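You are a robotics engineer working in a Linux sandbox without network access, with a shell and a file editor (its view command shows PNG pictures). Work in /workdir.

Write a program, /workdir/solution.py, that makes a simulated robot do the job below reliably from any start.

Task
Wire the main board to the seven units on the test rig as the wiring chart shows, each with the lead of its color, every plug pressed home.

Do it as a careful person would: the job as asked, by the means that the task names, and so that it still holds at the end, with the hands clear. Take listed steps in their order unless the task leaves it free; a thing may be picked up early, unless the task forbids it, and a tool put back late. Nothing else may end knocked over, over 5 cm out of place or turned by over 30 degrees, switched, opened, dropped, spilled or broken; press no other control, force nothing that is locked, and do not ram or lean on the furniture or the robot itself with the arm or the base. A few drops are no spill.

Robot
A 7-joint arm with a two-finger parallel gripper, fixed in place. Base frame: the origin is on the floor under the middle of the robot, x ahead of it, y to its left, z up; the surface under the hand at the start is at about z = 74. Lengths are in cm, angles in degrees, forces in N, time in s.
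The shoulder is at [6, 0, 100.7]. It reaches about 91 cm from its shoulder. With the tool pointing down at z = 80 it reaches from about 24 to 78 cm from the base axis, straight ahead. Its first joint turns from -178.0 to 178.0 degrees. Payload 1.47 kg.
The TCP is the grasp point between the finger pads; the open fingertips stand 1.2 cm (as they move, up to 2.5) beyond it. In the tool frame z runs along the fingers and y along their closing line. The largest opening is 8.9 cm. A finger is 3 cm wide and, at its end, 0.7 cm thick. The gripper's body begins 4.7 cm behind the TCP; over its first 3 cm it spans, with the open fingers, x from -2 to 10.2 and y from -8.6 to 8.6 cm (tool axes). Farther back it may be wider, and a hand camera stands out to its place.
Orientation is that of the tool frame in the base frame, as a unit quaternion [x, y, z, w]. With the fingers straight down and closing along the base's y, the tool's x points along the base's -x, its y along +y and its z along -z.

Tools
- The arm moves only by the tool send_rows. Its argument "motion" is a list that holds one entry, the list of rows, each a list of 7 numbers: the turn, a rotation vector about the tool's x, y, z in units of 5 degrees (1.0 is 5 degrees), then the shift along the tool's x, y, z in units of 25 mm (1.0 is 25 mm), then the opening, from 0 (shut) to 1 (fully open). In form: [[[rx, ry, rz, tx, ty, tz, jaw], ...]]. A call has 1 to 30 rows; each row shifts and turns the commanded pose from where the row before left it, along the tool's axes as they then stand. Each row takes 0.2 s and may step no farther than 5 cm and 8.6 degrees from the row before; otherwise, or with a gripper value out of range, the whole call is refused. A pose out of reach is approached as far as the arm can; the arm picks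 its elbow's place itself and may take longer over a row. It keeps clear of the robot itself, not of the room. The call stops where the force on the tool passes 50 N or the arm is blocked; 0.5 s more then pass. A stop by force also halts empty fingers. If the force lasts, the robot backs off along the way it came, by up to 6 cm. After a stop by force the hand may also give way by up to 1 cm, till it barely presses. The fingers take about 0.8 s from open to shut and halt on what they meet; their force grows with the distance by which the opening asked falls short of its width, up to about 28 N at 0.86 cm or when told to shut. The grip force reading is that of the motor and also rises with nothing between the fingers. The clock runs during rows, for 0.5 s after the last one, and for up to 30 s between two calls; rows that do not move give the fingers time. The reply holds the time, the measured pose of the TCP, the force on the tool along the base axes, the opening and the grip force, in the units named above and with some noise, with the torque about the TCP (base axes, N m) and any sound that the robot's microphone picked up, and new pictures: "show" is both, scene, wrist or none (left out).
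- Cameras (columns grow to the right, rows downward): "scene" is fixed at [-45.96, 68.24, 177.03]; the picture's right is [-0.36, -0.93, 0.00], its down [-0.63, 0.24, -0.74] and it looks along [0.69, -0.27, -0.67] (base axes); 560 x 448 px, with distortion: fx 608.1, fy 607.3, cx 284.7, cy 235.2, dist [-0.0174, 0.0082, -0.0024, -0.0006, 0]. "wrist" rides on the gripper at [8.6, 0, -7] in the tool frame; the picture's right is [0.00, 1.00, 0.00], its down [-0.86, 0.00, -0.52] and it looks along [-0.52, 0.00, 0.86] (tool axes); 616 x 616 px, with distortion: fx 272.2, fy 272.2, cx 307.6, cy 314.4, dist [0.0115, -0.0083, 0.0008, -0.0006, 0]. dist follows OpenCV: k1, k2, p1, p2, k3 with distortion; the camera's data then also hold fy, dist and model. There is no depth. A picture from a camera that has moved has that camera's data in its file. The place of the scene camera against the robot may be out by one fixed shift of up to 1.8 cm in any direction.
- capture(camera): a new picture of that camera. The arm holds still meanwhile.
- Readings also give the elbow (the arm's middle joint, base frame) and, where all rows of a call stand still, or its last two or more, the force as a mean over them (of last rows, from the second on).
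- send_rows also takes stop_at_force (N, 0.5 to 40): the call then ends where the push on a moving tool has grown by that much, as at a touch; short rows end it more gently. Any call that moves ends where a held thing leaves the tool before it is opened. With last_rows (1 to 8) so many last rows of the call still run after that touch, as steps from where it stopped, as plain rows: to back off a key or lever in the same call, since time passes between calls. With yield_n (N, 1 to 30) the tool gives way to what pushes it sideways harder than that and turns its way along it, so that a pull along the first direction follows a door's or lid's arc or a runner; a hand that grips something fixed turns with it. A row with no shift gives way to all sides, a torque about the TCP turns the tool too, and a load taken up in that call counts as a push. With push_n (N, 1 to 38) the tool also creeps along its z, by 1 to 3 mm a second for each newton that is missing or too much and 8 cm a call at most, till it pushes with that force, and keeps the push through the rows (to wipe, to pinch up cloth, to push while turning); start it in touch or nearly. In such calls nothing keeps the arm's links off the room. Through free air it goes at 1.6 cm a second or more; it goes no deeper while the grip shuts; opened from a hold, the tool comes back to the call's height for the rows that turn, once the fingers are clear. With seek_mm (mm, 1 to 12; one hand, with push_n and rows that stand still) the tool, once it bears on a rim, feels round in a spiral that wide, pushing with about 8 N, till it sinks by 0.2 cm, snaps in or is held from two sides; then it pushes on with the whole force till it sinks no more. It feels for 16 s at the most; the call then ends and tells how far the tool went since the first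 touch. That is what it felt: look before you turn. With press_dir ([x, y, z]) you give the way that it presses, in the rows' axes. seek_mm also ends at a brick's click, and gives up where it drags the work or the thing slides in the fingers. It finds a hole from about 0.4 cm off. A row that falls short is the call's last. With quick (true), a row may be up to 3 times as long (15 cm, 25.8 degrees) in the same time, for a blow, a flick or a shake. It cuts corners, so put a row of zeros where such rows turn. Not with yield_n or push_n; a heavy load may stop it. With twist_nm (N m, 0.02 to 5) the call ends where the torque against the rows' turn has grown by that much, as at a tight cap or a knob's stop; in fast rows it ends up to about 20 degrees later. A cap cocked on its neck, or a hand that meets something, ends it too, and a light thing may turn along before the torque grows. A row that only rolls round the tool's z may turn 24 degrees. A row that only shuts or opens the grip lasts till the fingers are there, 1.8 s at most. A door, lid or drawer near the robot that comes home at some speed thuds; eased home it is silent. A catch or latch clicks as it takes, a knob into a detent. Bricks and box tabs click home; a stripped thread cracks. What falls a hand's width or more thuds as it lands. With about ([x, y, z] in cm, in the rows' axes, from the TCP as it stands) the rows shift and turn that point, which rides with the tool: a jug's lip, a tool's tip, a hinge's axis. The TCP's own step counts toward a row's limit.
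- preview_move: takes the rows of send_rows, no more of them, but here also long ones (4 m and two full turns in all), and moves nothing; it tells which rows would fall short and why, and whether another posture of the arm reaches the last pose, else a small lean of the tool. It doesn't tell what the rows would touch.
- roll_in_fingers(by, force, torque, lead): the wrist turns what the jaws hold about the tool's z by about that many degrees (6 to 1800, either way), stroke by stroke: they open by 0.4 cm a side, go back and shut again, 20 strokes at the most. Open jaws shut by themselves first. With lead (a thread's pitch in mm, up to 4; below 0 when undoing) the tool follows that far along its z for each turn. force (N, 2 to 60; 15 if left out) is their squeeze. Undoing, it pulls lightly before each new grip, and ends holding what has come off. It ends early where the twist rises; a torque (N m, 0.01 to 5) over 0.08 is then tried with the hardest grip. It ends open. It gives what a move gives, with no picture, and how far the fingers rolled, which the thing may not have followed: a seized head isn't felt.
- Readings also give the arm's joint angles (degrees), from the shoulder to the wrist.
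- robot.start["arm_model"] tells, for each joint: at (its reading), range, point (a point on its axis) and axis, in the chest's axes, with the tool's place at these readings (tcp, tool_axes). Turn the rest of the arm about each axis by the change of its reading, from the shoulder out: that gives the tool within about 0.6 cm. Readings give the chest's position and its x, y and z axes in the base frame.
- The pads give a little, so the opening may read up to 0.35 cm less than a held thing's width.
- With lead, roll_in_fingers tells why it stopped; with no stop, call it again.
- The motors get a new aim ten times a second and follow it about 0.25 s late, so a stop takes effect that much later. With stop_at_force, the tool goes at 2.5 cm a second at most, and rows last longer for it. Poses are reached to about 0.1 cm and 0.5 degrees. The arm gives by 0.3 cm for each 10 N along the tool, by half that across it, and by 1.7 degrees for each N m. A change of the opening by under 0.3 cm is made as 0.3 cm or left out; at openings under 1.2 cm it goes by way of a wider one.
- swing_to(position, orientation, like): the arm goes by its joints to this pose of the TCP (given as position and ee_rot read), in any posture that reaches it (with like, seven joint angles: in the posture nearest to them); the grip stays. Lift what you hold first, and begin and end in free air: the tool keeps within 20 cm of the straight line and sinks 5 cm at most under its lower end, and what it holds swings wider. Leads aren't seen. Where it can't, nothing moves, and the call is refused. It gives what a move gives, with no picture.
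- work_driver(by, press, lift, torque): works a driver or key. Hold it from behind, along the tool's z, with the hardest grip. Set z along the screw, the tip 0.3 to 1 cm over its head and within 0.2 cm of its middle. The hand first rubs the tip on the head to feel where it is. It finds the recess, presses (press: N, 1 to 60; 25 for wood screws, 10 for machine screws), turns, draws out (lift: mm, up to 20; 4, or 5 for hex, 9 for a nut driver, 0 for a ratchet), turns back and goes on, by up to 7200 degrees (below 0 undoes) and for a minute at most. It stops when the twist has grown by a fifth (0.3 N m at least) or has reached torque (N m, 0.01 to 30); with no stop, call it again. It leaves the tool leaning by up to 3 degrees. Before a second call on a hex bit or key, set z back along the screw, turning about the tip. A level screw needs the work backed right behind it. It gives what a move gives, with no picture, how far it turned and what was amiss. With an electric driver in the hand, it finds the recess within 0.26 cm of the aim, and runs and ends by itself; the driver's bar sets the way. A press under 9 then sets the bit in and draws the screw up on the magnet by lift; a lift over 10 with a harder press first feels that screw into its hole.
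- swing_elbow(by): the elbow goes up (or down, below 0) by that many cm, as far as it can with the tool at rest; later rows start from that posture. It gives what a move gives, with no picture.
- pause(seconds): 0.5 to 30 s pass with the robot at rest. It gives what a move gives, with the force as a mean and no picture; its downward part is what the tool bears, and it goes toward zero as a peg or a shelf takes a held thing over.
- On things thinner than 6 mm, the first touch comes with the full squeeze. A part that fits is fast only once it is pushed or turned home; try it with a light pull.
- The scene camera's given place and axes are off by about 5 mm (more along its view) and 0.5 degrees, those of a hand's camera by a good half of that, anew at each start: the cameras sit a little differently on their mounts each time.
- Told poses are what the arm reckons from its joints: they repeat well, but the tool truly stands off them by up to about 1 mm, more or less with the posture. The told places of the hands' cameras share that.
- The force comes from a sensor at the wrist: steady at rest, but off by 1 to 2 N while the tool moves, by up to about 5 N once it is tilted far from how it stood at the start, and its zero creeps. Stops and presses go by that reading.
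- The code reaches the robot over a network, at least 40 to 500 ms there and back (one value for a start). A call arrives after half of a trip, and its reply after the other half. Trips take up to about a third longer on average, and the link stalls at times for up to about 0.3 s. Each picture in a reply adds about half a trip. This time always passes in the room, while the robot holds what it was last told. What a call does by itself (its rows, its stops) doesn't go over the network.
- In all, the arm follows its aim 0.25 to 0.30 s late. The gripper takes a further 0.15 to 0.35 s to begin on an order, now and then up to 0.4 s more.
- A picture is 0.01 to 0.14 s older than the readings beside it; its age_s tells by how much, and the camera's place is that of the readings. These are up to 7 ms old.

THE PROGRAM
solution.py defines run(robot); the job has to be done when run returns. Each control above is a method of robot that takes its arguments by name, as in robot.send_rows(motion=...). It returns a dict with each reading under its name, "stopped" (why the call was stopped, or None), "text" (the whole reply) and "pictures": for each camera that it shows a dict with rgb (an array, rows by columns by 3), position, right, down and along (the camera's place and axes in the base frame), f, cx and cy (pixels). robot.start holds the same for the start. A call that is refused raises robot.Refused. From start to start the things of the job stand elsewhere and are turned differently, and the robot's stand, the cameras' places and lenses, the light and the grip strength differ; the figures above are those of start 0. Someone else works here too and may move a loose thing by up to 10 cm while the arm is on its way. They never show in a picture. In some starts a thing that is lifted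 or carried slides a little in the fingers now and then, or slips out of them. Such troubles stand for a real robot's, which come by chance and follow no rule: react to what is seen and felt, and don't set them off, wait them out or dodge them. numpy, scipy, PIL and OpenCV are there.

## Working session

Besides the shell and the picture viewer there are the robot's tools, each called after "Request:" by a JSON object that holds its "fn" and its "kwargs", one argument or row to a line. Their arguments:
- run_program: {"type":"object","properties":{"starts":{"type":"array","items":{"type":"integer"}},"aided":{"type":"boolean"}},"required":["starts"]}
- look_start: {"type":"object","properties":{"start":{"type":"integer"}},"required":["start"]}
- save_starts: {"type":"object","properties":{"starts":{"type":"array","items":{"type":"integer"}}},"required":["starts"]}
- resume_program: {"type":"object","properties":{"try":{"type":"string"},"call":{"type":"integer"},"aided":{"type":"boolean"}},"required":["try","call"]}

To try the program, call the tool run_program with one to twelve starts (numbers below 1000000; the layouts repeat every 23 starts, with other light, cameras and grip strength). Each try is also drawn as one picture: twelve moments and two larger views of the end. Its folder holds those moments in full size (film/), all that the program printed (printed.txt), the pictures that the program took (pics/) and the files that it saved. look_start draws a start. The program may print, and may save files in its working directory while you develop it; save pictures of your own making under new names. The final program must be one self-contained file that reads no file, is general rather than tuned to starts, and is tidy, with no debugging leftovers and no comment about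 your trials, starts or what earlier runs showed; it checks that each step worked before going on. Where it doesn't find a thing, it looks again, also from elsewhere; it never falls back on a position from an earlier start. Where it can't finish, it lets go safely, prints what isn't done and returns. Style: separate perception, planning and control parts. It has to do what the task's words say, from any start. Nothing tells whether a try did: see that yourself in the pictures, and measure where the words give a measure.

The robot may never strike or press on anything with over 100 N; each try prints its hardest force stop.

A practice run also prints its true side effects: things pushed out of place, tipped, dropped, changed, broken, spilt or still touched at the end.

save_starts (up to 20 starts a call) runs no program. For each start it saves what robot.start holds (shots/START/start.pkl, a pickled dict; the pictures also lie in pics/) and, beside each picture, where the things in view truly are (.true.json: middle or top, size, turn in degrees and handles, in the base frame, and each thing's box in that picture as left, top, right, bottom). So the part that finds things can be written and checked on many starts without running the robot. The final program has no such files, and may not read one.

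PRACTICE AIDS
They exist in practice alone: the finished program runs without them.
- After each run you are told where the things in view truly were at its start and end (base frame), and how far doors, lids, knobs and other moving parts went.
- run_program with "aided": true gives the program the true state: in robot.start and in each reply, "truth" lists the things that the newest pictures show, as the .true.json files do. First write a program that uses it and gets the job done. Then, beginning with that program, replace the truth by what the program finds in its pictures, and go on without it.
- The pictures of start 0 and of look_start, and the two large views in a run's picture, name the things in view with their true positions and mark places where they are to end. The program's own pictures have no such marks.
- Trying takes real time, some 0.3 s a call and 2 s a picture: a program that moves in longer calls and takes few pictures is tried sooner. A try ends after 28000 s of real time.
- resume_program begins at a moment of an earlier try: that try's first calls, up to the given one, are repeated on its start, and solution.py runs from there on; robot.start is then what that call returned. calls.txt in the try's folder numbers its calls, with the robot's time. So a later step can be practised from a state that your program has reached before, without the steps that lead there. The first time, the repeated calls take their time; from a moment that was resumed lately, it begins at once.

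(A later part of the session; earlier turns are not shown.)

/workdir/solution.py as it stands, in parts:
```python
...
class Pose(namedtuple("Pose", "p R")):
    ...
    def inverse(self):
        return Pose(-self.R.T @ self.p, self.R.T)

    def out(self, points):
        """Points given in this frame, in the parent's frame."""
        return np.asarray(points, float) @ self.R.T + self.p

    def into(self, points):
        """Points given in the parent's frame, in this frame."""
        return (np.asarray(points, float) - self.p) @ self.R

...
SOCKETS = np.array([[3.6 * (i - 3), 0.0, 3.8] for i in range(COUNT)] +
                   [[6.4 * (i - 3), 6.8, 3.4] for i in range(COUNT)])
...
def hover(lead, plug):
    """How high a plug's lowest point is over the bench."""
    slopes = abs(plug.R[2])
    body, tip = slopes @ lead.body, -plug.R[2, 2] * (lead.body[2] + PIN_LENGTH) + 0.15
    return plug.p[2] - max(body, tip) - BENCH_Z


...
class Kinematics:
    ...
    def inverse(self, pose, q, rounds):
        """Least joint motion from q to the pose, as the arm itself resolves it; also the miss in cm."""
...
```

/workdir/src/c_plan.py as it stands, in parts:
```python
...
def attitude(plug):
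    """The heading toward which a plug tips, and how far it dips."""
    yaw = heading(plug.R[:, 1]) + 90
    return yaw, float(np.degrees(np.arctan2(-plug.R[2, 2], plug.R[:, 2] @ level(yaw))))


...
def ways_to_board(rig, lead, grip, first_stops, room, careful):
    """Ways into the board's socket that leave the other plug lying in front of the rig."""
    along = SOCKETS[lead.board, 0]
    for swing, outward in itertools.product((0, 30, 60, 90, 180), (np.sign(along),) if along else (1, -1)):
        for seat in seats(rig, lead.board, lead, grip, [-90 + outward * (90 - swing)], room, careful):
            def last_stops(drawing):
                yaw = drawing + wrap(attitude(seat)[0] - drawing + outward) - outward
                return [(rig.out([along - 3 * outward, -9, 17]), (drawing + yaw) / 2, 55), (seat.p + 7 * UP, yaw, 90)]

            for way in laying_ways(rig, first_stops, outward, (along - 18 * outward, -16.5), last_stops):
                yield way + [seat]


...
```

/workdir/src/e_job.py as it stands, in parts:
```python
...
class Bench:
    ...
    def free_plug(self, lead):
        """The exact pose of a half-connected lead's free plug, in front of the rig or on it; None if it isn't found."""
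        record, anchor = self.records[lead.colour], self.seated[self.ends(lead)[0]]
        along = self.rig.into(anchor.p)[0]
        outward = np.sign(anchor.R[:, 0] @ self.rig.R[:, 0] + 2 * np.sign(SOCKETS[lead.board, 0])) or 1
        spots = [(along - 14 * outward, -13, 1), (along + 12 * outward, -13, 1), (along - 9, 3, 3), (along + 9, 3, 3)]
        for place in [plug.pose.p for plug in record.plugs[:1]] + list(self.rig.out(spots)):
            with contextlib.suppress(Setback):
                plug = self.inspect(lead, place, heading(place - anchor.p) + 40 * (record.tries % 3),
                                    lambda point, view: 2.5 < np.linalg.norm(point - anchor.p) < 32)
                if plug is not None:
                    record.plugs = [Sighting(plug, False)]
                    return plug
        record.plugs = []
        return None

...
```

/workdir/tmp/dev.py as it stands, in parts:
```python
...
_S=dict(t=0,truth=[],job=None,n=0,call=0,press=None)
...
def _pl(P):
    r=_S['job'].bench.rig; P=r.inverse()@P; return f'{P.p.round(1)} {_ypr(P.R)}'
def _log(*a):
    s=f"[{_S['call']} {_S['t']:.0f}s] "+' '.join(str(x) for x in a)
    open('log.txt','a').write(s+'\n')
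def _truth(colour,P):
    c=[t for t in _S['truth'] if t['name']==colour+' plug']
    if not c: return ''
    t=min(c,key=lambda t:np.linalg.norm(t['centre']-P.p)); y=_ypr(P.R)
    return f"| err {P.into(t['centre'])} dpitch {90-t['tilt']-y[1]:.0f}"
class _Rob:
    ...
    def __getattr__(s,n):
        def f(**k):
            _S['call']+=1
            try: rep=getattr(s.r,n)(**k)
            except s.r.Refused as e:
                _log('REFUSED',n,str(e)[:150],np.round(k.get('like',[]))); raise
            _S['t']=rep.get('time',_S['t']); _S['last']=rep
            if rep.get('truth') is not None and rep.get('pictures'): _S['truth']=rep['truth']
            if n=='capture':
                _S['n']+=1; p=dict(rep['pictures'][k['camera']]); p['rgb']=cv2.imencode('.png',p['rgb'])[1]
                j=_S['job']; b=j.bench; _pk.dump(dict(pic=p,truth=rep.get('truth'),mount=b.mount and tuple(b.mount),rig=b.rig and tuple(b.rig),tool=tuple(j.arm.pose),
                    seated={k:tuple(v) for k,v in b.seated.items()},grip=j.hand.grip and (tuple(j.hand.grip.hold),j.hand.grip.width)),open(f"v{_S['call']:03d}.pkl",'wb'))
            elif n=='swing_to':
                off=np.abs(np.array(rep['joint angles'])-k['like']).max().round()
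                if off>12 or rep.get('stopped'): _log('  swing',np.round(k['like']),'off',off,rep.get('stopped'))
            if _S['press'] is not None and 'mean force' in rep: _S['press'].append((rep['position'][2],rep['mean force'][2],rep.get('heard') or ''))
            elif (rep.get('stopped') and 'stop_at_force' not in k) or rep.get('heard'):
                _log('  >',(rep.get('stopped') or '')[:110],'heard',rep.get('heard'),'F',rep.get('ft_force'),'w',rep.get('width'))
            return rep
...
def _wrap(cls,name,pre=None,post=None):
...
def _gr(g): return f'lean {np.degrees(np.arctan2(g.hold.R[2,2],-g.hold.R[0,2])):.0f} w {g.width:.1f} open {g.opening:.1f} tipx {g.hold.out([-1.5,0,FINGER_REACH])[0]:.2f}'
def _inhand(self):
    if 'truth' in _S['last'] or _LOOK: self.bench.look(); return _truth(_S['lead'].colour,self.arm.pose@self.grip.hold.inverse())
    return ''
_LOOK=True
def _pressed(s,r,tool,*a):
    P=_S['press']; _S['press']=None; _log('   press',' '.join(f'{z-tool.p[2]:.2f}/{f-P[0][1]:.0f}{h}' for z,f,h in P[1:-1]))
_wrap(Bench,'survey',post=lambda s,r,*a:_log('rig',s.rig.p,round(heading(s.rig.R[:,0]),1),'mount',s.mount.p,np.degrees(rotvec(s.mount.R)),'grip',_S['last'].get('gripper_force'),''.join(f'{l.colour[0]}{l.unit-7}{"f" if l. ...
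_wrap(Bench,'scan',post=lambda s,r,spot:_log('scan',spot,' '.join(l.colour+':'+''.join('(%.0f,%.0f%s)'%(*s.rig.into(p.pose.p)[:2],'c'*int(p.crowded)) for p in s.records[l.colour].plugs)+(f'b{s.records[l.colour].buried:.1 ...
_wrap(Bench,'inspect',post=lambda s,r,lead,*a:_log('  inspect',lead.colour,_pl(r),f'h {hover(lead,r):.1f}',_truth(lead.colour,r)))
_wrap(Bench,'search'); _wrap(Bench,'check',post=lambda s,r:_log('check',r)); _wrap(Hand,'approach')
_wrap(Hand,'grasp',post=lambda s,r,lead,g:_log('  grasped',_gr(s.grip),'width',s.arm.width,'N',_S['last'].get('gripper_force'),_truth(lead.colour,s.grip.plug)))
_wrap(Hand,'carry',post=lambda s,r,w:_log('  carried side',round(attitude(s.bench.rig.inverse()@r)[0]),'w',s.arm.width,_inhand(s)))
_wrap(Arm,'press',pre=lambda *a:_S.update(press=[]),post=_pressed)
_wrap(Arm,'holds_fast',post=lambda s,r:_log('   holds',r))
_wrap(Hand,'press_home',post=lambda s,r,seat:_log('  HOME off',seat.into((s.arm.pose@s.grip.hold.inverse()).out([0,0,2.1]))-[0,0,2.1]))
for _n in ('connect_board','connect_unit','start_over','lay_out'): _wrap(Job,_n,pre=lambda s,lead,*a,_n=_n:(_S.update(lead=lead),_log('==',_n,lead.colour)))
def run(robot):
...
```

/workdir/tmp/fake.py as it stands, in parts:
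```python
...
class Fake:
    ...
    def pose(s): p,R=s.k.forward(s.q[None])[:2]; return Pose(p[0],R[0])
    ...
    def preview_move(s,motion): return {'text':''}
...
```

```bash
cd /workdir; python - <<'E'
def sub(s,a,b):
    assert s.count(a)==1,(s.count(a),a)
    return s.replace(a,b)
f='/workdir/src/c_plan.py'; s=open(f).read()
s=sub(s,'''    along = SOCKETS[lead.board, 0]
    for swing, outward in itertools.product((0, 30, 60, 90, 180), (np.sign(along),) if along else (1, -1)):
''','''    along = SOCKETS[lead.board, 0]
    outer = int(np.sign(along)) or 1
    either = abs(along) < 8 and (not along or lead.board - outer not in room.boxes)
    for swing, outward in itertools.product((0, 30, 60, 90), (outer, -outer) if either else (outer,)):
''')
open(f,'w').write(s)
f='/workdir/src/e_job.py'; s=open(f).read()
s=sub(s,'+ 2 * np.sign(SOCKETS[lead.board, 0])) or 1','+ 0.3 * np.sign(along + 1))')
open(f,'w').write(s)

f='/workdir/tmp/dev.py'; s=open(f).read()
s=sub(s,"            _S['call']+=1\n","""            if n=='preview_move':
                rep=s.r.preview_move(**k)
                if 'short' in rep['text']: _log('  preview',rep['text'][:150])
                return rep
            _S['call']+=1
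""")
s=sub(s,"_log('REFUSED',n,str(e)[:150],np.round(k.get('like',[]))); raise","_log('REFUSED',n,str(e)[:150],np.round(k.get('like',[]))); _S['call']-=1; raise")
s=sub(s,"            elif (rep.get('stopped') and","            elif 'out of reach' in rep['text']: _log('  SHORT',rep['text'].split('out of reach')[1][30:170])\n            elif (rep.get('stopped') and")
s=sub(s,"_S['press'].append((rep['position'][2],rep['mean force'][2],rep.get('heard') or ''))","_S['press'].append((rep['position'][2],rep['mean force'][2],(rep.get('heard') or '')+('r%+.0f'%(5*k['motion'][0][0][1]) if abs(k['motion'][0][0][1])>.01 else '')))")
s=sub(s,"""def _pressed(s,r,tool,*a):
    P=_S['press']; _S['press']=None; _log('   press',' '.join(f'{z-tool.p[2]:.2f}/{f-P[0][1]:.0f}{h}' for z,f,h in P[1:-1]))""",
"""def _pressed(s,r,tip,aim,*a,**k):
    P=_S['press']; _S['press']=None; z0=aim[2]-(s.pose.R@tip)[2]; _log('   press',' '.join(f'{z-z0:.2f}/{f-P[0][1]:.0f}{h}' for z,f,h in P[1:-1]))""")
s=sub(s,"pre=lambda *a:_S.update(press=[])","pre=lambda *a,**k:_S.update(press=[])")
s=sub(s,"""_log('  inspect',lead.colour,_pl(r),f'h {hover(lead,r):.1f}',_truth(lead.colour,r)))""","""_log('  inspect',lead.colour,*((_pl(r),f'h {hover(lead,r):.1f}',_truth(lead.colour,r)) if r else ('NONE',s.rig.into(a[0]).round()))))""")
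s=sub(s,"_wrap(Bench,'check',post=lambda s,r:_log('check',r)); _wrap(Hand,'approach')","""_wrap(Bench,'check',pre=lambda s:_S.update(fits=[]),post=lambda s,r:_log('check',' '.join(_S['fits']),'| proud',[k for _,k in r],'out',[k for k in range(14) if k not in s.seated]))
_fs=fit_seated
def fit_seated(views,lead,seat):
    P,q=_fs(views,lead,seat); k=np.argmin(np.linalg.norm(_S['job'].bench.rig.out(SOCKETS)-seat.p,axis=1))
    t=[t for t in _S['truth'] if t['name']==lead.colour+' plug' and np.linalg.norm(t['centre']-seat.p)<1.5]
    _S['fits'].append(f"{lead.colour[:2]}{'JU'[k//7]} q{q:.1f} h{P.p[2]-seat.p[2]:.2f}"+(f"({t[0]['centre'][2]-74-SOCKETS[k,2]-1.2+1e-6:.1f}/{t[0]['tilt']})" if t else '')); return P,q
_wrap(Hand,'take',post=lambda s,r,*a:r or _log('  no grip'))
_wrap(Hand,'take_seated',post=lambda s,r,lead,k,w:_log('  took seated',lead.colour,k,_gr(s.grip),'side',round(attitude(s.bench.rig.inverse()@s.grip.plug)[0]),'width',s.arm.width))
_wrap(Arm,'feel',post=lambda s,r,g,st,f:r and f>5 and _log('  FELT',(s.pose.p-g.p),_S['last']['ft_force']))""")
s=sub(s,"_wrap(Hand,'press_home',post=lambda s,r,seat:_log('  HOME off'","_wrap(Hand,'insert',post=lambda s,r,seat:_log('  HOME' if r else '  IN','off'")
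s=sub(s,"('connect_board','connect_unit','start_over','lay_out')","('connect_board','connect_other_end','start_over','lay_down')")
s=sub(s,"_log('  carried side',round(attitude(s.bench.rig.inverse()@r)[0]),'w',s.arm.width,_inhand(s))","_log('  carried side',round(attitude(s.bench.rig.inverse()@r)[0]),'w',s.arm.width,_inhand(s))")
open(f,'w').write(s)
E
timeout 550 python tmp/fake.py 0 | grep -v "Not sure"; ./mk.sh dev; python -m pyflakes solution.py 2>/dev/null | head
```

```text
0 seated 14 sim 972 real 32 swings 76 q4 161 redA:62/-180 redB:56/-90 purA:68/0 purB:54/-90 yelA:68/0 yelB:58/-90 whiA:68/0 whiB:62/-180 greA:68/0 greB:53/-90 bluA:68/-180 bluB:54/-90 oraA:68/0 oraB:56/-60 P9:68/-90 P3:50/-90 P0:50/-90 P1:50/-90 P13:68/-90 P10:68/-90
1844 solution.py
```

Request:
{"fn": "run_program", "kwargs": {
  "starts": [0,1,2,3,4,5,6,7,8,9,10,11],
  "aided": true
}}

```text
start 0: the program ran to its end; ended at 2371 s after 1386 calls; force stops 0; side effects: none; picture: runs/015_start0/film.png
truly, at the start (base frame, cm): red lead middle [69.5, 5.9, 74.5]; red plug middle [56.2, 0.6, 74.7], turned -69.0 degrees; red plug middle [82.9, 10.9, 74.7], turned -70.0 degrees; blue lead middle [30.5, 61.0, 74.8]; blue plug middle [19.9, 51.4, 74.7], turned -48.0 degrees; blue plug middle [41.2, 70.5, 74.7], turned -48.0 degrees; white lead middle [29.2, 43.5, 74.3]; white plug middle [19.3, 33.2, 74.6], turned -44.0 degrees; white plug middle [39.3, 53.6, 74.6], turned -44.0 degrees; yellow lead middle [78.6, 9.6, 74.3]; yellow plug middle [68.1, -0.2, 74.7], turned -47.0 degrees; yellow plug middle [89.1, 19.3, 74.7], turned -47.0 degrees; purple lead middle [75.2, -2.2, 74.3]; purple plug middle [64.6, -11.8, 74.6], turned -48.0 degrees; purple plug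 middle [85.8, 7.3, 74.6], turned -48.0 degrees; orange lead middle [29.3, 52.8, 74.3]
truly, at the end (base frame, cm): red lead middle [43.1, 38.6, 81.2]; red plug middle [43.3, 43.6, 78.6], turned 46.0 degrees; red plug middle [47.0, 30.4, 79.0], turned 45.0 degrees; blue lead middle [44.3, 39.1, 82.7]; blue plug middle [47.9, 39.1, 78.6], turned 45.0 degrees; blue plug middle [44.5, 32.8, 79.0], turned 45.0 degrees; white lead middle [53.5, 28.7, 86.2]; white plug middle [52.4, 34.6, 78.6], turned -136.0 degrees; white plug middle [54.7, 22.7, 79.0], turned -136.0 degrees; yellow lead middle [58.0, 26.1, 82.4]; yellow plug middle [52.1, 25.2, 79.0], turned 44.0 degrees; yellow plug middle [57.0, 30.1, 78.6], turned 45.0 degrees; purple lead middle [54.5, 22.3, 78.5]; purple plug middle [64.1, 23.4, 76.3], turned 156.0 degrees; purple plug middle [49.9, 30.4, 77.7], turned 7.0 degrees; orange lead middle [65.6, 18.0, 82.0]
purple lead: the arm was stopped: stopped in row 8: the held thing left the tool; the commanded pose is now the measured one
white lead: the white plug is not where it was
white lead: the fingers did not close squarely on the white plug
purple lead: the purple lead was not found
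purple lead: the purple lead was not found
purple lead: the purple lead was not found
purple lead: the purple lead was not found
red lead: something is in the way of the red plug
purple lead: the purple lead was not found
purple lead: the purple lead was not found
purple lead: the purple lead was not found
purple lead: the purple lead was not found
purple lead: the purple lead was not found
purple lead: the purple lead was not found
purple lead: the purple lead was not found
purple lead: the purple lead was not found
purple lead: the purple lead was not found
Not sure: a green plug may not be quite home.
Not done: the purple lead from J3.
seated 12 time 2370.8

start 1: the program ran to its end; ended at 2536 s after 1538 calls; force stops 1, the hardest at 127 N; side effects: none; picture: runs/015_start1/film.png
truly, at the start (base frame, cm): red lead middle [49.6, -47.3, 74.3]; red plug middle [35.3, -48.5, 74.7], turned -86.0 degrees; red plug middle [63.9, -46.3, 74.7], turned -86.0 degrees; blue lead middle [51.1, 23.2, 74.3]; blue plug middle [36.9, 24.9, 74.7], turned -97.0 degrees; blue plug middle [65.3, 21.4, 74.7], turned -97.0 degrees; white lead middle [45.7, 14.4, 74.3]; white plug middle [31.4, 15.2, 74.6], turned -94.0 degrees; white plug middle [60.0, 13.3, 74.6], turned -94.0 degrees; yellow lead middle [46.0, -41.7, 74.3]; yellow plug middle [31.7, -42.0, 74.7], turned -89.0 degrees; yellow plug middle [60.3, -41.6, 74.7], turned -89.0 degrees; purple lead middle [50.9, -55.7, 74.3]; purple plug middle [36.7, -54.6, 74.6], turned -95.0 degrees; purple plug middle [65.2, -57.1, 74.6], turned -95.0 degrees; orange lead middle [42.2, 20.7, 74.3]
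truly, at the end (base frame, cm): red lead middle [48.5, 1.6, 81.0]; red plug middle [51.6, 5.2, 78.6], turned 0.0 degrees; red plug middle [44.7, -6.7, 79.0], turned 0.0 degrees; blue lead middle [49.2, 1.1, 83.0]; blue plug middle [51.6, -1.2, 78.6], turned 0.0 degrees; blue plug middle [44.6, -3.2, 79.0], turned 2.0 degrees; white lead middle [50.3, -12.1, 80.7]; white plug middle [51.1, -10.4, 78.6], turned 125.0 degrees; white plug middle [44.8, -17.6, 79.0], turned 179.0 degrees; yellow lead middle [10.4, -13.0, 6.9]; yellow plug middle [16.2, -5.8, 5.3], turned -49.0 degrees; purple lead middle [48.9, -16.2, 82.0]; purple plug middle [51.6, -20.4, 78.6], turned 1.0 degrees; purple plug middle [44.7, -10.4, 79.1], turned 1.0 degrees; orange lead middle [51.2, -26.0, 81.1]; orange plug middle [51.6, -26.8, 78.6], turned -89.0 degrees
yellow lead: the fingers did not close squarely on the yellow plug
green lead: the plug did not go into its socket
yellow lead: something is in the way of the yellow plug
yellow lead: the plug did not go into its socket
yellow lead: the yellow lead was not found
yellow lead: the yellow lead was not found
yellow lead: the yellow lead was not found
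yellow lead: the yellow lead was not found
white plug: the arm was stopped: stopped in row 1: the force on the tool passed its limit at 127 N (the readings are from after the stop); the commanded pose is now the measured one
Not done: the yellow lead from J4.
seated 12 time 2535.7

start 2: the program ran to its end; ended at 835 s after 571 calls; force stops 0; side effects: none; picture: runs/015_start2/film.png
truly, at the start (base frame, cm): red lead middle [51.7, -40.1, 74.3]; red plug middle [37.4, -40.8, 74.7], turned -88.0 degrees; red plug middle [66.0, -39.6, 74.7], turned -88.0 degrees; blue lead middle [52.8, 21.8, 74.3]; blue plug middle [38.6, 20.4, 74.7], turned -85.0 degrees; blue plug middle [67.1, 23.1, 74.7], turned -85.0 degrees; white lead middle [46.7, 17.9, 74.3]; white plug middle [32.6, 15.6, 74.6], turned -81.0 degrees; white plug middle [60.8, 20.0, 74.6], turned -81.0 degrees; yellow lead middle [44.5, -34.2, 74.3]; yellow plug middle [30.2, -32.7, 74.7], turned -96.0 degrees; yellow plug middle [58.7, -35.9, 74.7], turned -96.0 degrees; purple lead middle [45.3, -51.4, 74.3]; purple plug middle [31.3, -48.3, 74.6], turned -103.0 degrees; purple plug middle [59.2, -54.7, 74.6], turned -103.0 degrees; orange lead middle [41.1, 27.3, 74.3]
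truly, at the end (base frame, cm): red lead middle [48.5, 6.7, 81.0]; red plug middle [51.6, 10.2, 78.6], turned 1.0 degrees; red plug middle [44.7, -1.7, 79.0], turned 1.0 degrees; blue lead middle [49.2, 6.0, 83.0]; blue plug middle [51.6, 3.8, 78.6], turned 0.0 degrees; blue plug middle [44.6, 1.8, 79.0], turned 1.0 degrees; white lead middle [48.7, -7.2, 86.3]; white plug middle [44.8, -12.6, 79.1], turned 0.0 degrees; white plug middle [51.7, -2.7, 78.8], turned 0.0 degrees; yellow lead middle [49.6, -9.9, 81.8]; yellow plug middle [51.6, -9.0, 78.6], turned -90.0 degrees; yellow plug middle [44.6, -9.0, 79.0], turned 180.0 degrees; purple lead middle [47.7, -12.2, 83.1]; purple plug middle [51.6, -15.4, 78.6], turned 1.0 degrees; purple plug middle [44.7, -5.3, 79.0], turned 0.0 degrees; orange lead middle [48.5, -22.9, 83.3]
seated 14 time 834.9

start 3: the program ran to its end; ended at 1807 s after 1153 calls; force stops 0; side effects: mb purple lead a on the floor; mb purple lead b on the floor; picture: runs/015_start3/film.png
truly, at the start (base frame, cm): red lead middle [58.5, -53.3, 74.5]; red plug middle [44.9, -57.2, 74.7], turned -84.0 degrees; red plug middle [70.5, -45.8, 74.7], turned -48.0 degrees; blue lead middle [65.2, 26.6, 74.3]; blue plug middle [50.9, 25.6, 74.7], turned -86.0 degrees; blue plug middle [79.5, 27.5, 74.7], turned -86.0 degrees; white lead middle [51.1, 11.7, 74.3]; white plug middle [37.4, 7.5, 74.6], turned -73.0 degrees; white plug middle [64.8, 15.7, 74.6], turned -73.0 degrees; yellow lead middle [53.7, -41.0, 74.3]; yellow plug middle [39.5, -43.1, 74.7], turned -82.0 degrees; yellow plug middle [67.9, -39.1, 74.7], turned -82.0 degrees; purple lead middle [56.9, -51.3, 74.3]; purple plug middle [42.8, -49.6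, 74.6], turned -93.0 degrees; purple plug middle [70.8, -53.7, 74.6], turned -94.0 degrees; orange lead middle [52.0, 19.2, 74.3]
truly, at the end (base frame, cm): red lead middle [58.4, 1.6, 80.9]; red plug middle [61.6, 5.2, 78.6], turned 1.0 degrees; red plug middle [54.7, -6.7, 79.0], turned 0.0 degrees; blue lead middle [58.8, 1.0, 82.1]; blue plug middle [61.6, -1.2, 78.6], turned 1.0 degrees; blue plug middle [54.6, -3.2, 79.0], turned 1.0 degrees; white lead middle [59.8, -12.5, 82.2]; white plug middle [61.6, -7.6, 78.6], turned 180.0 degrees; white plug middle [54.7, -17.6, 79.0], turned -180.0 degrees; yellow lead middle [58.2, -11.5, 83.1]; yellow plug middle [54.7, -14.0, 79.0], turned 180.0 degrees; yellow plug middle [61.5, -14.0, 78.7], turned -180.0 degrees; purple lead middle [24.0, -11.6, 0.5]; purple plug middle [29.2, 1.7, 0.6], turned 165.0 degrees; orange lead middle [60.3, -26.6, 80.6]; orange plug middle [61.4, -26.9, 78.8], turned -89.0 degrees
green lead: the arm finds no way on with the plug
purple lead: the purple lead was not found
purple lead: the purple lead was not found
purple lead: the purple lead was not found
purple lead: the purple lead was not found
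purple lead: the purple lead was not found
purple lead: the purple lead was not found
purple lead: the purple lead was not found
purple lead: the purple lead was not found
purple lead: the purple lead was not found
purple lead: the purple lead was not found
purple lead: the purple lead was not found
purple lead: the purple lead was not found
purple lead: the purple lead was not found
purple lead: the purple lead was not found
purple lead: the purple lead was not found
Not sure: a orange plug may not be quite home.
Not done: the purple lead from J3.
seated 12 time 1806.7

start 4: the program ran to its end; ended at 1533 s after 978 calls; force stops 0; side effects: none; picture: runs/015_start4/film.png
truly, at the start (base frame, cm): red lead middle [49.3, -46.4, 74.3]; red plug middle [35.0, -47.6, 74.7], turned -85.0 degrees; red plug middle [63.6, -45.3, 74.7], turned -85.0 degrees; blue lead middle [56.0, 21.9, 74.3]; blue plug middle [41.8, 22.9, 74.7], turned -94.0 degrees; blue plug middle [70.3, 20.8, 74.7], turned -94.0 degrees; white lead middle [52.1, 14.6, 74.4]; white plug middle [37.9, 15.7, 74.6], turned -96.0 degrees; white plug middle [66.2, 12.7, 74.6], turned -98.0 degrees; yellow lead middle [49.9, -39.7, 74.3]; yellow plug middle [35.6, -39.6, 74.7], turned -91.0 degrees; yellow plug middle [64.2, -40.0, 74.7], turned -91.0 degrees; purple lead middle [54.7, -51.6, 74.3]; purple plug middle [40.5, -53.9, 74.6], turned -81.0 degrees; purple plug middle [68.8, -49.5, 74.6], turned -81.0 degrees; orange lead middle [58.6, 15.9, 74.4]
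truly, at the end (base frame, cm): red lead middle [53.3, 1.7, 81.1]; red plug middle [56.6, 5.2, 78.6], turned 1.0 degrees; red plug middle [49.7, -6.7, 79.0], turned 1.0 degrees; blue lead middle [54.0, 1.1, 82.7]; blue plug middle [56.5, -1.2, 78.6], turned 0.0 degrees; blue plug middle [49.6, -3.2, 79.0], turned 1.0 degrees; white lead middle [53.1, -12.0, 86.2]; white plug middle [56.5, -7.6, 78.6], turned 179.0 degrees; white plug middle [49.8, -17.6, 79.0], turned 180.0 degrees; yellow lead middle [55.5, -15.4, 81.2]; yellow plug middle [56.6, -14.0, 78.6], turned -90.0 degrees; yellow plug middle [49.7, -14.0, 79.0], turned -180.0 degrees; purple lead middle [53.8, -15.9, 86.2]; purple plug middle [56.5, -20.4, 78.6], turned 1.0 degrees; purple plug middle [49.7, -10.4, 79.0], turned 0.0 degrees; orange lead middle [53.6, -24.6, 81.6]
purple lead: the fingers did not close squarely on the purple plug
orange lead: the orange plug is not where it was
orange lead: the orange plug is not where it was
orange lead: the orange plug is not where it was
seated 14 time 1532.3

start 5: the program ran to its end; ended at 1056 s after 718 calls; force stops 0; side effects: none; picture: runs/015_start5/film.png
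truly, at the start (base frame, cm): red lead middle [56.1, -47.1, 74.3]; red plug middle [42.6, -42.7, 74.7], turned -102.0 degrees; red plug middle [69.3, -52.5, 74.7], turned -108.0 degrees; blue lead middle [53.6, 20.0, 74.3]; blue plug middle [39.3, 19.9, 74.7], turned -90.0 degrees; blue plug middle [67.9, 19.9, 74.7], turned -90.0 degrees; white lead middle [57.9, 8.4, 74.3]; white plug middle [43.6, 7.8, 74.6], turned -88.0 degrees; white plug middle [72.2, 8.7, 74.6], turned -88.0 degrees; yellow lead middle [60.8, -47.2, 74.5]; yellow plug middle [46.6, -48.6, 74.7], turned -86.0 degrees; yellow plug middle [75.0, -45.1, 74.7], turned -79.0 degrees; purple lead middle [52.2, -58.1, 74.3]; purple plug middle [37.9, -58.8, 74.6], turned -88.0 degrees; purple plug middle [66.5, -57.6, 74.6], turned -88.0 degrees; orange lead middle [58.4, 15.4, 74.3]
truly, at the end (base frame, cm): red lead middle [58.3, -3.4, 81.0]; red plug middle [61.6, 0.2, 78.6], turned 0.0 degrees; red plug middle [54.7, -11.7, 79.0], turned 0.0 degrees; blue lead middle [59.5, -3.8, 83.1]; blue plug middle [61.6, -6.2, 78.6], turned -1.0 degrees; blue plug middle [54.6, -8.2, 79.0], turned 1.0 degrees; white lead middle [58.3, -17.2, 86.2]; white plug middle [61.5, -12.6, 78.6], turned 180.0 degrees; white plug middle [54.7, -22.6, 79.1], turned 179.0 degrees; yellow lead middle [59.9, -22.3, 83.7]; yellow plug middle [54.7, -19.0, 79.0], turned 0.0 degrees; yellow plug middle [61.6, -19.0, 78.6], turned 0.0 degrees; purple lead middle [58.1, -21.5, 84.5]; purple plug middle [61.6, -25.4, 78.7], turned 0.0 degrees; purple plug middle [54.7, -15.4, 79.0], turned 1.0 degrees; orange lead middle [60.8, -30.2, 80.4]
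white lead: the arm was stopped: stopped in row 5: the held thing left the tool; the commanded pose is now the measured one
blue lead: something is in the way of the blue plug
blue lead: something is in the way of the blue plug
seated 14 time 1055.5

start 6: the program ran to its end; ended at 967 s after 649 calls; force stops 0; side effects: none; picture: runs/015_start6/film.png
truly, at the start (base frame, cm): red lead middle [58.1, -50.7, 74.3]; red plug middle [44.3, -47.0, 74.7], turned -105.0 degrees; red plug middle [71.9, -54.6, 74.7], turned -105.0 degrees; blue lead middle [58.0, 29.3, 74.3]; blue plug middle [43.9, 32.1, 74.7], turned -101.0 degrees; blue plug middle [72.0, 26.4, 74.7], turned -101.0 degrees; white lead middle [48.5, 12.9, 74.3]; white plug middle [34.3, 10.6, 74.6], turned -81.0 degrees; white plug middle [62.6, 15.0, 74.6], turned -82.0 degrees; yellow lead middle [55.7, -42.9, 74.3]; yellow plug middle [41.8, -39.4, 74.7], turned -105.0 degrees; yellow plug middle [69.5, -46.6, 74.7], turned -105.0 degrees; purple lead middle [51.3, -57.4, 74.3]; purple plug middle [37.0, -58.1, 74.6], turned -88.0 degrees; purple plug middle [65.6, -56.9, 74.6], turned -88.0 degrees; orange lead middle [59.4, 17.6, 74.3]
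truly, at the end (base frame, cm): red lead middle [53.5, 1.6, 81.0]; red plug middle [56.6, 5.2, 78.6], turned 0.0 degrees; red plug middle [49.7, -6.7, 79.0], turned 0.0 degrees; blue lead middle [54.0, 1.0, 82.9]; blue plug middle [56.5, -1.2, 78.6], turned 0.0 degrees; blue plug middle [49.6, -3.2, 79.0], turned 0.0 degrees; white lead middle [54.9, -14.0, 84.0]; white plug middle [56.6, -7.6, 78.6], turned 180.0 degrees; white plug middle [49.7, -17.7, 79.1], turned 180.0 degrees; yellow lead middle [53.2, -11.5, 83.1]; yellow plug middle [49.7, -14.0, 79.0], turned -180.0 degrees; yellow plug middle [56.5, -14.0, 78.6], turned -179.0 degrees; purple lead middle [52.9, -15.7, 86.2]; purple plug middle [49.7, -10.4, 79.0], turned -180.0 degrees; purple plug middle [56.5, -20.4, 78.7], turned -180.0 degrees; orange lead middle [56.2, -25.8, 80.8]
seated 14 time 966.5

start 7: the program ran to its end; ended at 1139 s after 728 calls; force stops 0; side effects: none; picture: runs/015_start7/film.png
truly, at the start (base frame, cm): red lead middle [65.7, -41.0, 74.3]; red plug middle [51.4, -39.7, 74.7], turned -96.0 degrees; red plug middle [79.9, -42.6, 74.7], turned -96.0 degrees; blue lead middle [50.6, 30.6, 74.3]; blue plug middle [36.3, 30.8, 74.7], turned -91.0 degrees; blue plug middle [64.9, 30.2, 74.7], turned -91.0 degrees; white lead middle [56.7, 17.8, 74.3]; white plug middle [42.9, 14.1, 74.6], turned -75.0 degrees; white plug middle [70.6, 21.3, 74.6], turned -75.0 degrees; yellow lead middle [54.9, -37.4, 74.3]; yellow plug middle [40.7, -36.2, 74.7], turned -95.0 degrees; yellow plug middle [69.2, -38.8, 74.7], turned -95.0 degrees; purple lead middle [54.4, -49.1, 74.3]; purple plug middle [40.2, -50.7, 74.6], turned -84.0 degrees; purple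 plug middle [68.6, -47.6, 74.6], turned -84.0 degrees; orange lead middle [65.0, 23.8, 74.3]
truly, at the end (base frame, cm): red lead middle [59.7, 5.8, 80.7]; red plug middle [54.7, -1.8, 79.0], turned 180.0 degrees; red plug middle [61.6, 10.2, 78.6], turned 179.0 degrees; blue lead middle [59.3, 6.1, 82.8]; blue plug middle [61.6, 3.8, 78.6], turned -1.0 degrees; blue plug middle [54.6, 1.8, 79.0], turned 0.0 degrees; white lead middle [59.4, -7.3, 85.9]; white plug middle [61.5, -2.6, 78.6], turned 180.0 degrees; white plug middle [54.7, -12.6, 79.0], turned 179.0 degrees; yellow lead middle [59.9, -12.1, 82.7]; yellow plug middle [54.6, -9.0, 79.0], turned -1.0 degrees; yellow plug middle [61.6, -9.0, 78.6], turned 0.0 degrees; purple lead middle [58.1, -10.7, 83.4]; purple plug middle [61.6, -15.4, 78.7], turned 0.0 degrees; purple plug middle [54.8, -5.4, 79.1], turned -1.0 degrees; orange lead middle [61.0, -21.5, 80.8]
orange lead: something is in the way of the orange plug
orange lead: something is in the way of the orange plug
red lead: something is in the way of the red plug
blue lead: something is in the way of the blue plug
blue lead: something is in the way of the blue plug
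seated 14 time 1138.7

start 8: the program ran to its end; ended at 3145 s after 2039 calls; force stops 0; side effects: none; picture: runs/015_start8/film.png
truly, at the start (base frame, cm): red lead middle [52.5, -52.5, 74.3]; red plug middle [38.1, -52.5, 74.7], turned -91.0 degrees; red plug middle [66.8, -52.8, 74.7], turned -91.0 degrees; blue lead middle [55.5, 20.6, 74.3]; blue plug middle [41.2, 21.5, 74.7], turned -94.0 degrees; blue plug middle [69.8, 19.6, 74.7], turned -94.0 degrees; white lead middle [53.9, 6.7, 74.3]; white plug middle [39.9, 3.9, 74.6], turned -79.0 degrees; white plug middle [68.0, 9.4, 74.6], turned -79.0 degrees; yellow lead middle [60.5, -46.8, 74.3]; yellow plug middle [46.1, -46.2, 74.7], turned -93.0 degrees; yellow plug middle [74.7, -47.6, 74.7], turned -93.0 degrees; purple lead middle [53.0, -58.5, 74.3]; purple plug middle [38.7, -57.2, 74.6], turned -95.0 degrees; purple plug middle [67.2, -59.9, 74.6], turned -95.0 degrees; orange lead middle [58.9, 12.8, 74.3]
truly, at the end (base frame, cm): red lead middle [58.4, -3.3, 80.9]; red plug middle [61.5, 0.2, 78.6], turned 0.0 degrees; red plug middle [54.7, -11.7, 79.0], turned 0.0 degrees; blue lead middle [59.1, -3.9, 82.5]; blue plug middle [61.6, -6.2, 78.6], turned 0.0 degrees; blue plug middle [54.6, -8.2, 79.0], turned 1.0 degrees; white lead middle [64.1, -19.4, 79.5]; white plug middle [57.1, -12.4, 77.3], turned -65.0 degrees; white plug middle [63.6, -21.9, 75.4], turned -84.0 degrees; yellow lead middle [58.6, -20.7, 81.6]; yellow plug middle [54.7, -19.0, 79.0], turned -180.0 degrees; yellow plug middle [61.6, -19.0, 78.6], turned 1.0 degrees; purple lead middle [60.5, -20.7, 83.5]; purple plug middle [61.5, -25.4, 78.6], turned -180.0 degrees; purple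 plug middle [54.7, -15.4, 79.0], turned 180.0 degrees; orange lead middle [61.3, -30.5, 80.6]
white lead: the plug did not go into its socket
purple lead: the arm finds no way on with the plug
purple lead: the purple plug is not where it was
yellow lead: the plug slipped from the fingers
purple lead: the purple plug is not where it was
purple lead: the purple plug is not where it was
purple lead: the purple plug is not where it was
yellow lead: the fingers did not close squarely on the yellow plug
white lead: the white plug is not where it was
white lead: the white lead was not found
white lead: the white lead was not found
white lead: the white lead was not found
white lead: the white lead was not found
white lead: the white lead was not found
white lead: the white lead was not found
white lead: the white lead was not found
white lead: the white lead was not found
white lead: the white lead was not found
white lead: the white lead was not found
Not done: the white lead from J5.
seated 12 time 3144.3

start 9: the program ran to its end; ended at 1175 s after 732 calls; force stops 0; side effects: none; picture: runs/015_start9/film.png
truly, at the start (base frame, cm): red lead middle [74.9, 1.0, 74.3]; red plug middle [64.0, -8.4, 74.7], turned -50.0 degrees; red plug middle [85.9, 10.1, 74.7], turned -50.0 degrees; blue lead middle [33.6, 53.6, 74.8]; blue plug middle [20.9, 46.7, 74.9], turned -63.0 degrees; blue plug middle [46.0, 60.7, 74.7], turned -59.0 degrees; white lead middle [33.9, 44.5, 74.3]; white plug middle [27.9, 31.6, 74.6], turned -17.0 degrees; white plug middle [41.1, 56.7, 74.6], turned -26.0 degrees; yellow lead middle [78.3, 9.6, 74.3]; yellow plug middle [67.3, 0.4, 74.7], turned -50.0 degrees; yellow plug middle [89.3, 18.7, 74.7], turned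 -50.0 degrees; purple lead middle [82.0, 0.3, 74.3]; purple plug middle [72.3, -10.3, 74.6], turned -43.0 degrees; purple plug middle [91.7, 10.7, 74.6], turned -43.0 degrees; orange lead middle [25.2, 49.9, 74.3]
truly, at the end (base frame, cm): red lead middle [46.2, 39.1, 81.3]; red plug middle [43.4, 43.7, 78.6], turned -45.0 degrees; red plug middle [47.0, 30.3, 79.0], turned 45.0 degrees; blue lead middle [45.2, 39.7, 83.0]; blue plug middle [47.9, 39.1, 78.6], turned 45.0 degrees; blue plug middle [44.5, 32.9, 79.0], turned 45.0 degrees; white lead middle [51.3, 28.9, 84.8]; white plug middle [54.7, 22.7, 79.0], turned 45.0 degrees; white plug middle [52.4, 34.6, 78.6], turned 44.0 degrees; yellow lead middle [58.1, 26.6, 84.1]; yellow plug middle [52.1, 25.2, 79.0], turned 45.0 degrees; yellow plug middle [57.0, 30.1, 78.6], turned 46.0 degrees; purple lead middle [56.3, 25.5, 84.7]; purple plug middle [61.5, 25.5, 78.6], turned 45.0 degrees; purple plug middle [49.6, 27.8, 79.0], turned 45.0 degrees; orange lead middle [65.2, 21.6, 81.2]
white lead: the arm finds no way on with the plug
seated 14 time 1174.8

start 10: the program ran to its end; ended at 1545 s after 922 calls; force stops 0; side effects: none; picture: runs/015_start10/film.png
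truly, at the start (base frame, cm): red lead middle [50.4, -52.3, 74.3]; red plug middle [36.1, -51.1, 74.7], turned -95.0 degrees; red plug middle [64.7, -53.7, 74.7], turned -95.0 degrees; blue lead middle [54.8, 20.6, 74.3]; blue plug middle [40.5, 21.3, 74.7], turned -93.0 degrees; blue plug middle [69.1, 19.7, 74.7], turned -93.0 degrees; white lead middle [51.1, 7.4, 74.3]; white plug middle [36.8, 7.4, 74.6], turned -91.0 degrees; white plug middle [65.4, 7.0, 74.6], turned -91.0 degrees; yellow lead middle [41.4, -47.1, 74.3]; yellow plug middle [27.2, -45.4, 74.7], turned -97.0 degrees; yellow plug middle [55.6, -49.0, 74.7], turned -97.0 degrees; purple lead middle [49.2, -58.8, 74.3]; purple plug middle [35.4, -55.1, 74.6], turned -106.0 degrees; purple plug middle [62.9, -62.8, 74.6], turned -106.0 degrees; orange lead middle [45.4, 14.9, 74.3]
truly, at the end (base frame, cm): red lead middle [50.4, -5.2, 81.7]; red plug middle [51.5, 0.2, 78.6], turned -90.0 degrees; red plug middle [44.8, -11.8, 79.0], turned 0.0 degrees; blue lead middle [49.1, -4.2, 84.3]; blue plug middle [51.4, -6.2, 78.6], turned 0.0 degrees; blue plug middle [44.7, -8.2, 79.0], turned 0.0 degrees; white lead middle [47.6, -15.6, 85.0]; white plug middle [51.5, -12.6, 78.6], turned 179.0 degrees; white plug middle [44.7, -22.6, 79.0], turned 180.0 degrees; yellow lead middle [50.6, -20.4, 81.6]; yellow plug middle [51.6, -19.0, 78.6], turned -90.0 degrees; yellow plug middle [44.7, -19.0, 79.0], turned 178.0 degrees; purple lead middle [51.4, -21.5, 82.9]; purple plug middle [51.6, -25.4, 78.7], turned -180.0 degrees; purple plug middle [44.8, -15.5, 79.1], turned 1.0 degrees; orange lead middle [51.3, -30.7, 80.9]
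green lead: the arm finds no way on with the plug
red lead: the plug did not go into its socket
seated 14 time 1544.7

start 11: the program ran to its end; ended at 1116 s after 751 calls; force stops 0; side effects: none; picture: runs/015_start11/film.png
truly, at the start (base frame, cm): red lead middle [66.1, -37.4, 74.3]; red plug middle [52.1, -40.2, 74.7], turned -80.0 degrees; red plug middle [80.2, -34.9, 74.7], turned -79.0 degrees; blue lead middle [69.2, 31.0, 74.3]; blue plug middle [54.9, 30.7, 74.7], turned -89.0 degrees; blue plug middle [83.5, 31.1, 74.7], turned -89.0 degrees; white lead middle [62.2, 20.8, 74.3]; white plug middle [48.1, 18.7, 74.6], turned -82.0 degrees; white plug middle [76.4, 22.7, 74.6], turned -82.0 degrees; yellow lead middle [56.4, -38.0, 74.5]; yellow plug middle [42.2, -36.1, 74.7], turned -98.0 degrees; yellow plug middle [70.5, -40.1, 74.7], turned -98.0 degrees; purple lead middle [58.4, -44.7, 74.3]; purple plug middle [44.1, -45.5, 74.6], turned -87.0 degrees; purple plug middle [72.7, -44.1, 74.6], turned -87.0 degrees; orange lead middle [68.5, 24.4, 74.3]
truly, at the end (base frame, cm): red lead middle [63.5, 6.5, 80.9]; red plug middle [66.6, 10.2, 78.6], turned 0.0 degrees; red plug middle [59.7, -1.8, 79.0], turned 0.0 degrees; blue lead middle [64.2, 6.1, 82.7]; blue plug middle [66.6, 3.8, 78.6], turned 0.0 degrees; blue plug middle [59.7, 1.8, 79.0], turned 0.0 degrees; white lead middle [63.3, -7.7, 86.1]; white plug middle [66.5, -2.6, 78.6], turned -180.0 degrees; white plug middle [59.6, -12.6, 79.0], turned 179.0 degrees; yellow lead middle [64.9, -12.3, 83.9]; yellow plug middle [59.7, -9.0, 79.0], turned 0.0 degrees; yellow plug middle [66.6, -9.0, 78.6], turned 0.0 degrees; purple lead middle [62.8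, -11.7, 84.3]; purple plug middle [66.6, -15.4, 78.7], turned 0.0 degrees; purple plug middle [59.7, -5.4, 79.0], turned 0.0 degrees; orange lead middle [66.4, -20.7, 80.9]
seated 14 time 1115.9
```

```bash
cd /workdir; cat > tmp/lg.sh <<'E'
#!/bin/bash
# lg.sh RUN FROM TO : compact log between call numbers
awk -v a=$2 -v b=$3 '{n=substr($1,2)+0; if(n>=a&&n<=b) print}' /workdir/runs/$1/log.txt | sed -E 's/ [0-9]+s\]//; s/^\[//; s/ +/ /g; s/\[ /[/g; s/ q \[.*//; s/ \| err/ e/; s/dpitch/dp/; s/width/W/; s/N 2[0-9.]+//; s/connect_//' | cut -c1-${4:-170}
E
chmod +x tmp/lg.sh; tmp/lg.sh 015_start1 0 9999 | grep -v "scan\|HOME" | head -130
```

```text
9 rig [44.7 -14.08 74.05] -89.8 mount [0.16 -0.26 -0.28] [0.02 0.08 0.07] grip None b1 r0 p4f y3 w2f g6f o5 
16 REFUSED swing_to it found no way there; nothing moved [-3. -58. 47. 155. 27. 44. 21.]
18 == board purple
24 inspect purple [43.1 20.3 0.5] [83. -0. 0.] h 0.0 e [0. -0.04 0.06] dp 0
32 grasped lean 68 w 1.8 open 3.4 tipx -0.53 W 1.8  e [-0. -0.07 0.08] dp 0
35 carried side 180 w 1.8 e [-0.07 -0.03 0.11] dp -1
48 press 0.99/0 0.79/3 0.70/6 0.66/12 0.46/16 0.42/20 0.03/14snap 0.02/22
50 == other_end purple
55 inspect purple [8.8 -15.9 0.7] [-90. 8. 2.] h 0.0 e [-0.09 0.02 -0.03] dp -1
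61 grasped lean 53 w 1.8 open 3.4 tipx -0.65 W 1.83  e [-0.08 0.08 0.07] dp -1
63 carried side 0 w 1.83 e [0.03 0.08 0.07] dp -3
78 press 1.03/1 0.89/4 0.85/8 0.83/12 0.67/15 0.60/17 0.56/21 0.03/13snapr-4 0.02/19 0.00/22
82 == board yellow
86 inspect yellow [27.7 15.5 0.6] [89. -0. 0.] h 0.0 e [0. -0.12 -0.02] dp 0
92 grasped lean 20 w 1.4 open 3.0 tipx -0.07 W 1.41  e [0. -0.15 0.08] dp 0
92 == lay_down yellow
95 carried side 180 w 1.41 e [0.02 0.04 0.11] dp 1
100 == board yellow
107 inspect yellow [15.3 -12. 0.6] [8. -0. 0.] h 0.0 e [0. -0.08 0.01] dp 0
116 grasped lean 68 w 1.4 open 3.0 tipx -0.42 W 1.41  e [-0. -0.1 0.02] dp 0
119 carried side 0 w 1.41 e [0.04 -0.04 -0.08] dp 0
133 press 0.79/0 0.64/3 0.51/5 0.39/8 0.31/11 -0.14/9snap -0.17/12 -0.18/17 -0.20/21
135 == other_end yellow
140 inspect yellow [-15.2 -10.2 1.3] [-63. 34. -1.] h 0.0 e [0.02 0. 0.07] dp -1
148 grasped lean 65 w 1.4 open 3.0 tipx -0.93 W 1.41  e [-0.08 -0.03 0.1 ] dp -4
150 carried side -90 w 1.41 e [-0.09 -0.07 0.11] dp -4
166 press 1.13/0 1.05/2 0.89/5 0.79/7 0.71/11 0.66/13 0.61/16 0.56/20 0.50/23 -0.01/16snapr-4 -0.01/20
168 > heard pop F [0.2, 0.1, 0.5] w 2.19
183 check puJ q0.8 h0.03(0.1/4) puU q0.6 h0.20(0.0/2) yeJ q0.8 h0.01(0.0/3) yeU q-0.1 h0.03 | proud [11] out [0, 1, 4, 5, 6, 7, 8, 9, 10, 12, 13]
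183 == other_end yellow
184 swing [-29. -51. -30. 141. -62. 6. 11.] off 29.0 None
202 inspect yellow NONE [-14. -13. 1.]
210 swing [23. -63. -53. 140. 49. -8. -9.] off 43.0 None
222 inspect yellow [7.9 2.4 4.3] [-52. -7. 154.] h 3.3 e [0.08 -0.06 -0.02] dp 2
222 no grip
231 grasped lean 20 w 1.4 open 3.0 tipx -0.52 W 1.44  e [-0.05 0.12 0.03] dp -4
231 == lay_down yellow
233 carried side -63 w 1.44 e [0.1 0.07 0.1 ] dp -7
236 == other_end yellow
242 inspect yellow [6.1 -14. 1. ] [-70. 7. -18.] h 0.0 e [-0.02 -0.01 -0.02] dp -2
252 SETBACK grasp the fingers did not close squarely on the yellow plug w 1.95
255 == other_end yellow
261 inspect yellow [4.5 -13.5 1.1] [-84. 10. 111.] h 0.0 e [0.12 0.07 0.03] dp -4
270 grasped lean 20 w 1.4 open 3.0 tipx -0.56 W 1.44  e [-0.09 0.01 0.14] dp -4
270 == lay_down yellow
272 carried side 243 w 1.44 e [-0.16 -0.09 0.12] dp -3
275 == other_end yellow
280 inspect yellow [-4.8 -10.2 0.6] [-141. -0. 0.] h 0.0 e [0.2 -0.04 0.22] dp 2
286 grasped lean 56 w 1.4 open 3.0 tipx -0.04 W 1.41  e [0.31 -0.13 0.08] dp 9
288 carried side -90 w 1.41 e [0.33 -0.01 0.09] dp -10
313 press 1.06/-0 0.89/2 0.75/5 0.67/9 0.63/12 0.58/17 0.52/21 0.33/21r-4 0.12/19r-4 0.10/25 -0.09/25r-4 -0.28/25r-4 -0.02/23r+8 0.28/22r+6 0.46/21r+5 0.63/20r+5 0.27/19r
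317 holds True
317 IN off [0.31 0.04 -0.35]
321 FELT [0.02 -0.26 0.8 ] [0.2, -0.1, 0.2]
325 took seated yellow 10 lean 62 w 1.4 open 2.7 tipx -0.52 side 270 W 1.35
333 press -0.20/1 -0.25/5 -0.27/9 -0.31/13 -0.33/17 -0.36/21
335 == board white
340 inspect white [-27.2 15.3 0.5] [84. -0. 0.] h 0.0 e [0. -0.13 0.06] dp 0
349 grasped lean 68 w 1.8 open 3.4 tipx -0.59 W 1.8  e [-0. -0.39 0.07] dp 0
352 carried side 0 w 1.8 e [-0.02 0.04 0.05] dp -1
362 press 1.01/0 0.95/4 0.91/8 0.91/14 0.90/18
374 press 1.22/0 1.05/3 0.94/5 0.81/9 0.78/14 0.77/18 0.76/22 0.77/25r-4 0.80/28r-4
381 press 0.98/0 0.94/5 0.93/12 0.89/16
389 press 1.02/-0 0.91/4 0.90/9 0.90/15 0.89/19
401 press 0.91/-0 0.89/3 0.88/10 0.65/11 0.51/11 0.46/14 0.05/12snap 0.04/18 0.03/23
403 == other_end white
408 inspect white [-11.7 -13.4 1.1] [-102. 22. 8.] h 0.0 e [-0.11 0.05 0.03] dp 2
416 grasped lean 59 w 1.8 open 3.4 tipx -0.86 W 1.8  e [-0.1 0.03 0.07] dp 0
418 carried side 180 w 1.83 e [-0.05 -0.02 0.05] dp -3
428 press 1.00/0 0.91/3 0.90/10 0.88/15 0.83/19
436 press 1.03/-0 0.80/2 0.71/6 0.70/11 0.69/18
443 press 0.99/-0 0.90/5 0.90/10 0.89/17
451 press 1.01/0 0.87/3 0.87/10 0.86/15 0.85/21
459 press 1.06/-0 0.88/3 0.87/11 0.85/15 0.83/20
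466 press 1.00/-0 0.89/3 0.88/10 0.87/18
474 press 1.08/-0 0.87/3 0.86/8 0.85/15 0.83/20
483 press 0.98/0 0.86/2 0.67/5 0.64/10 0.63/16 0.62/23
491 press 0.97/0 0.89/5 0.88/10 0.88/15 0.87/22
498 press 1.03/0 0.88/2 0.88/9 0.88/16
506 press 0.98/0 0.89/3 0.88/10 0.88/15 0.88/22
521 press 1.47/0 1.27/1 1.15/4 1.06/7 1.05/15 1.00/19 0.93/22 0.80/22r-4 0.67/23r-4 0.24/15r-4 0.03/16snap 0.02/24
526 == board green
530 inspect green [-47.8 12.6 0.5] [93. -0. 0.] h 0.0 
539 grasped lean 68 w 1.8 open 3.4 tipx -0.39 W 1.8  
542 carried side 0 w 1.8 
558 press 1.42/1 1.33/4 1.23/8 1.21/12 1.20/17 1.19/22 1.04/19r-4 1.03/22 0.91/23r-4 0.80/25r-4 0.69/24r-4
566 press 0.80/1 0.79/6 0.79/10 0.77/15 0.76/20
580 press 1.44/1 1.27/4 1.22/6 1.18/11 1.15/16 1.14/20 1.01/20r-4 1.00/24 0.88/22r-4 0.75/23r-4 0.60/24r-4
588 press 0.77/0 0.75/6 0.73/10 0.72/14 0.71/19
596 press 0.74/1 0.73/5 0.72/11 0.70/15 0.66/19
604 press 0.70/-0 0.69/4 0.68/7 0.68/14 0.66/17
612 press 0.76/0 0.68/4 0.67/8 0.66/14 0.65/18
620 press 0.75/0 0.69/5 0.68/10 0.67/14 0.67/19
628 press 0.77/-0 0.68/3 0.67/9 0.67/13 0.63/18
636 press 0.68/-0 0.65/3 0.64/10 0.63/13 0.63/17
644 press 0.75/-0 0.64/4 0.63/8 0.62/12 0.59/17
670 press 0.76/-0 0.64/3 0.62/8 0.61/12 0.58/15 0.53/20 0.49/22 0.29/19r-4 0.17/22 -0.53/16r-4 -0.60/19 -0.63/23 -0.86/23r-4 -1.02/22r-4 -0.74/17r+8 -0.83/23 -0.60/20r+6 
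677 holds False
677 SETBACK insert the plug did not go into its socket w 1.8
685 == board green
689 REFUSED swing_to it found no way there; nothing moved [-71. -37. -16. 150. -153. -65. 84.]
697 inspect green [-47. -14. 0.5] [-98. -0. 0.] h 0.0 
705 grasped lean 68 w 1.8 open 3.4 tipx -0.41 W 1.83  
709 carried side 0 w 1.8 
723 press 0.91/1 0.77/4 0.70/8 0.54/10 0.50/13 0.05/11snap 0.04/15 0.04/18 0.02/24
725 == other_end green
730 inspect green [-4.9 -8. 0.8] [-2. 8. -4.] h 0.0 
730 no grip
730 no grip
730 == start_over green
735 took seated green 5 lean 50 w 1.2 open 2.7 tipx -0.61 side -90 W 1.2
735 == lay_down green
736 > heard pop F [0.5, 0.6, 1.1] w 1.2
739 carried side 180 w 1.2 
757 check puJ q0.7 h0.02(0.1/2) puU q0.8 h0.18(0.0/2) yeJ q0.8 h0.05(0.0/2) yeU q-0.3 h-0.01 whJ q0.2 h-0.01(0.0/1) whU q0.2 h0.18(0.1/3) | proud [11, 9] out [0, 1, 5, 6,
757 == other_end yellow
776 inspect yellow NONE [-14. -13. 1.]
782 REFUSED swing_to it found no way there; nothing moved [-38. -64. -13. 136. 60. 29. -23.]
794 inspect yellow [8.7 2.6 3. ] [174. 11. 79.] h 2.0 e [-0.06 0.21 0.13] dp 5
794 no grip
794 no grip
794 == start_over yellow
796 swing [5. -55. -60. 132. -41. -25. 81.] off 32.0 None
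800 took seated yellow 3 lean 50 w 1.4 open 2.7 tipx -0.38 side -90 W 1.41
800 == lay_down yellow
801 > heard pop F [0.6, 0.4, 1.2] w 1.41
804 carried side 180 w 1.41 e [-0.06 0.06 -0.03] dp -1
822 check puJ q0.7 h-0.02(0.1/3) puU q0.9 h-0.02(0.0/2) whJ q0.2 h-0.08(0.0/2) whU q0.2 h0.17(0.1/3) | proud [9] out [0, 1, 3, 5, 6, 7, 8, 10, 12, 13]
826 == board yellow
831 inspect yellow [-12.4 -14.1 1.2] [-154. 30. 95.] h 0.0 e [0.05 -0.03 0.17] dp -3
```

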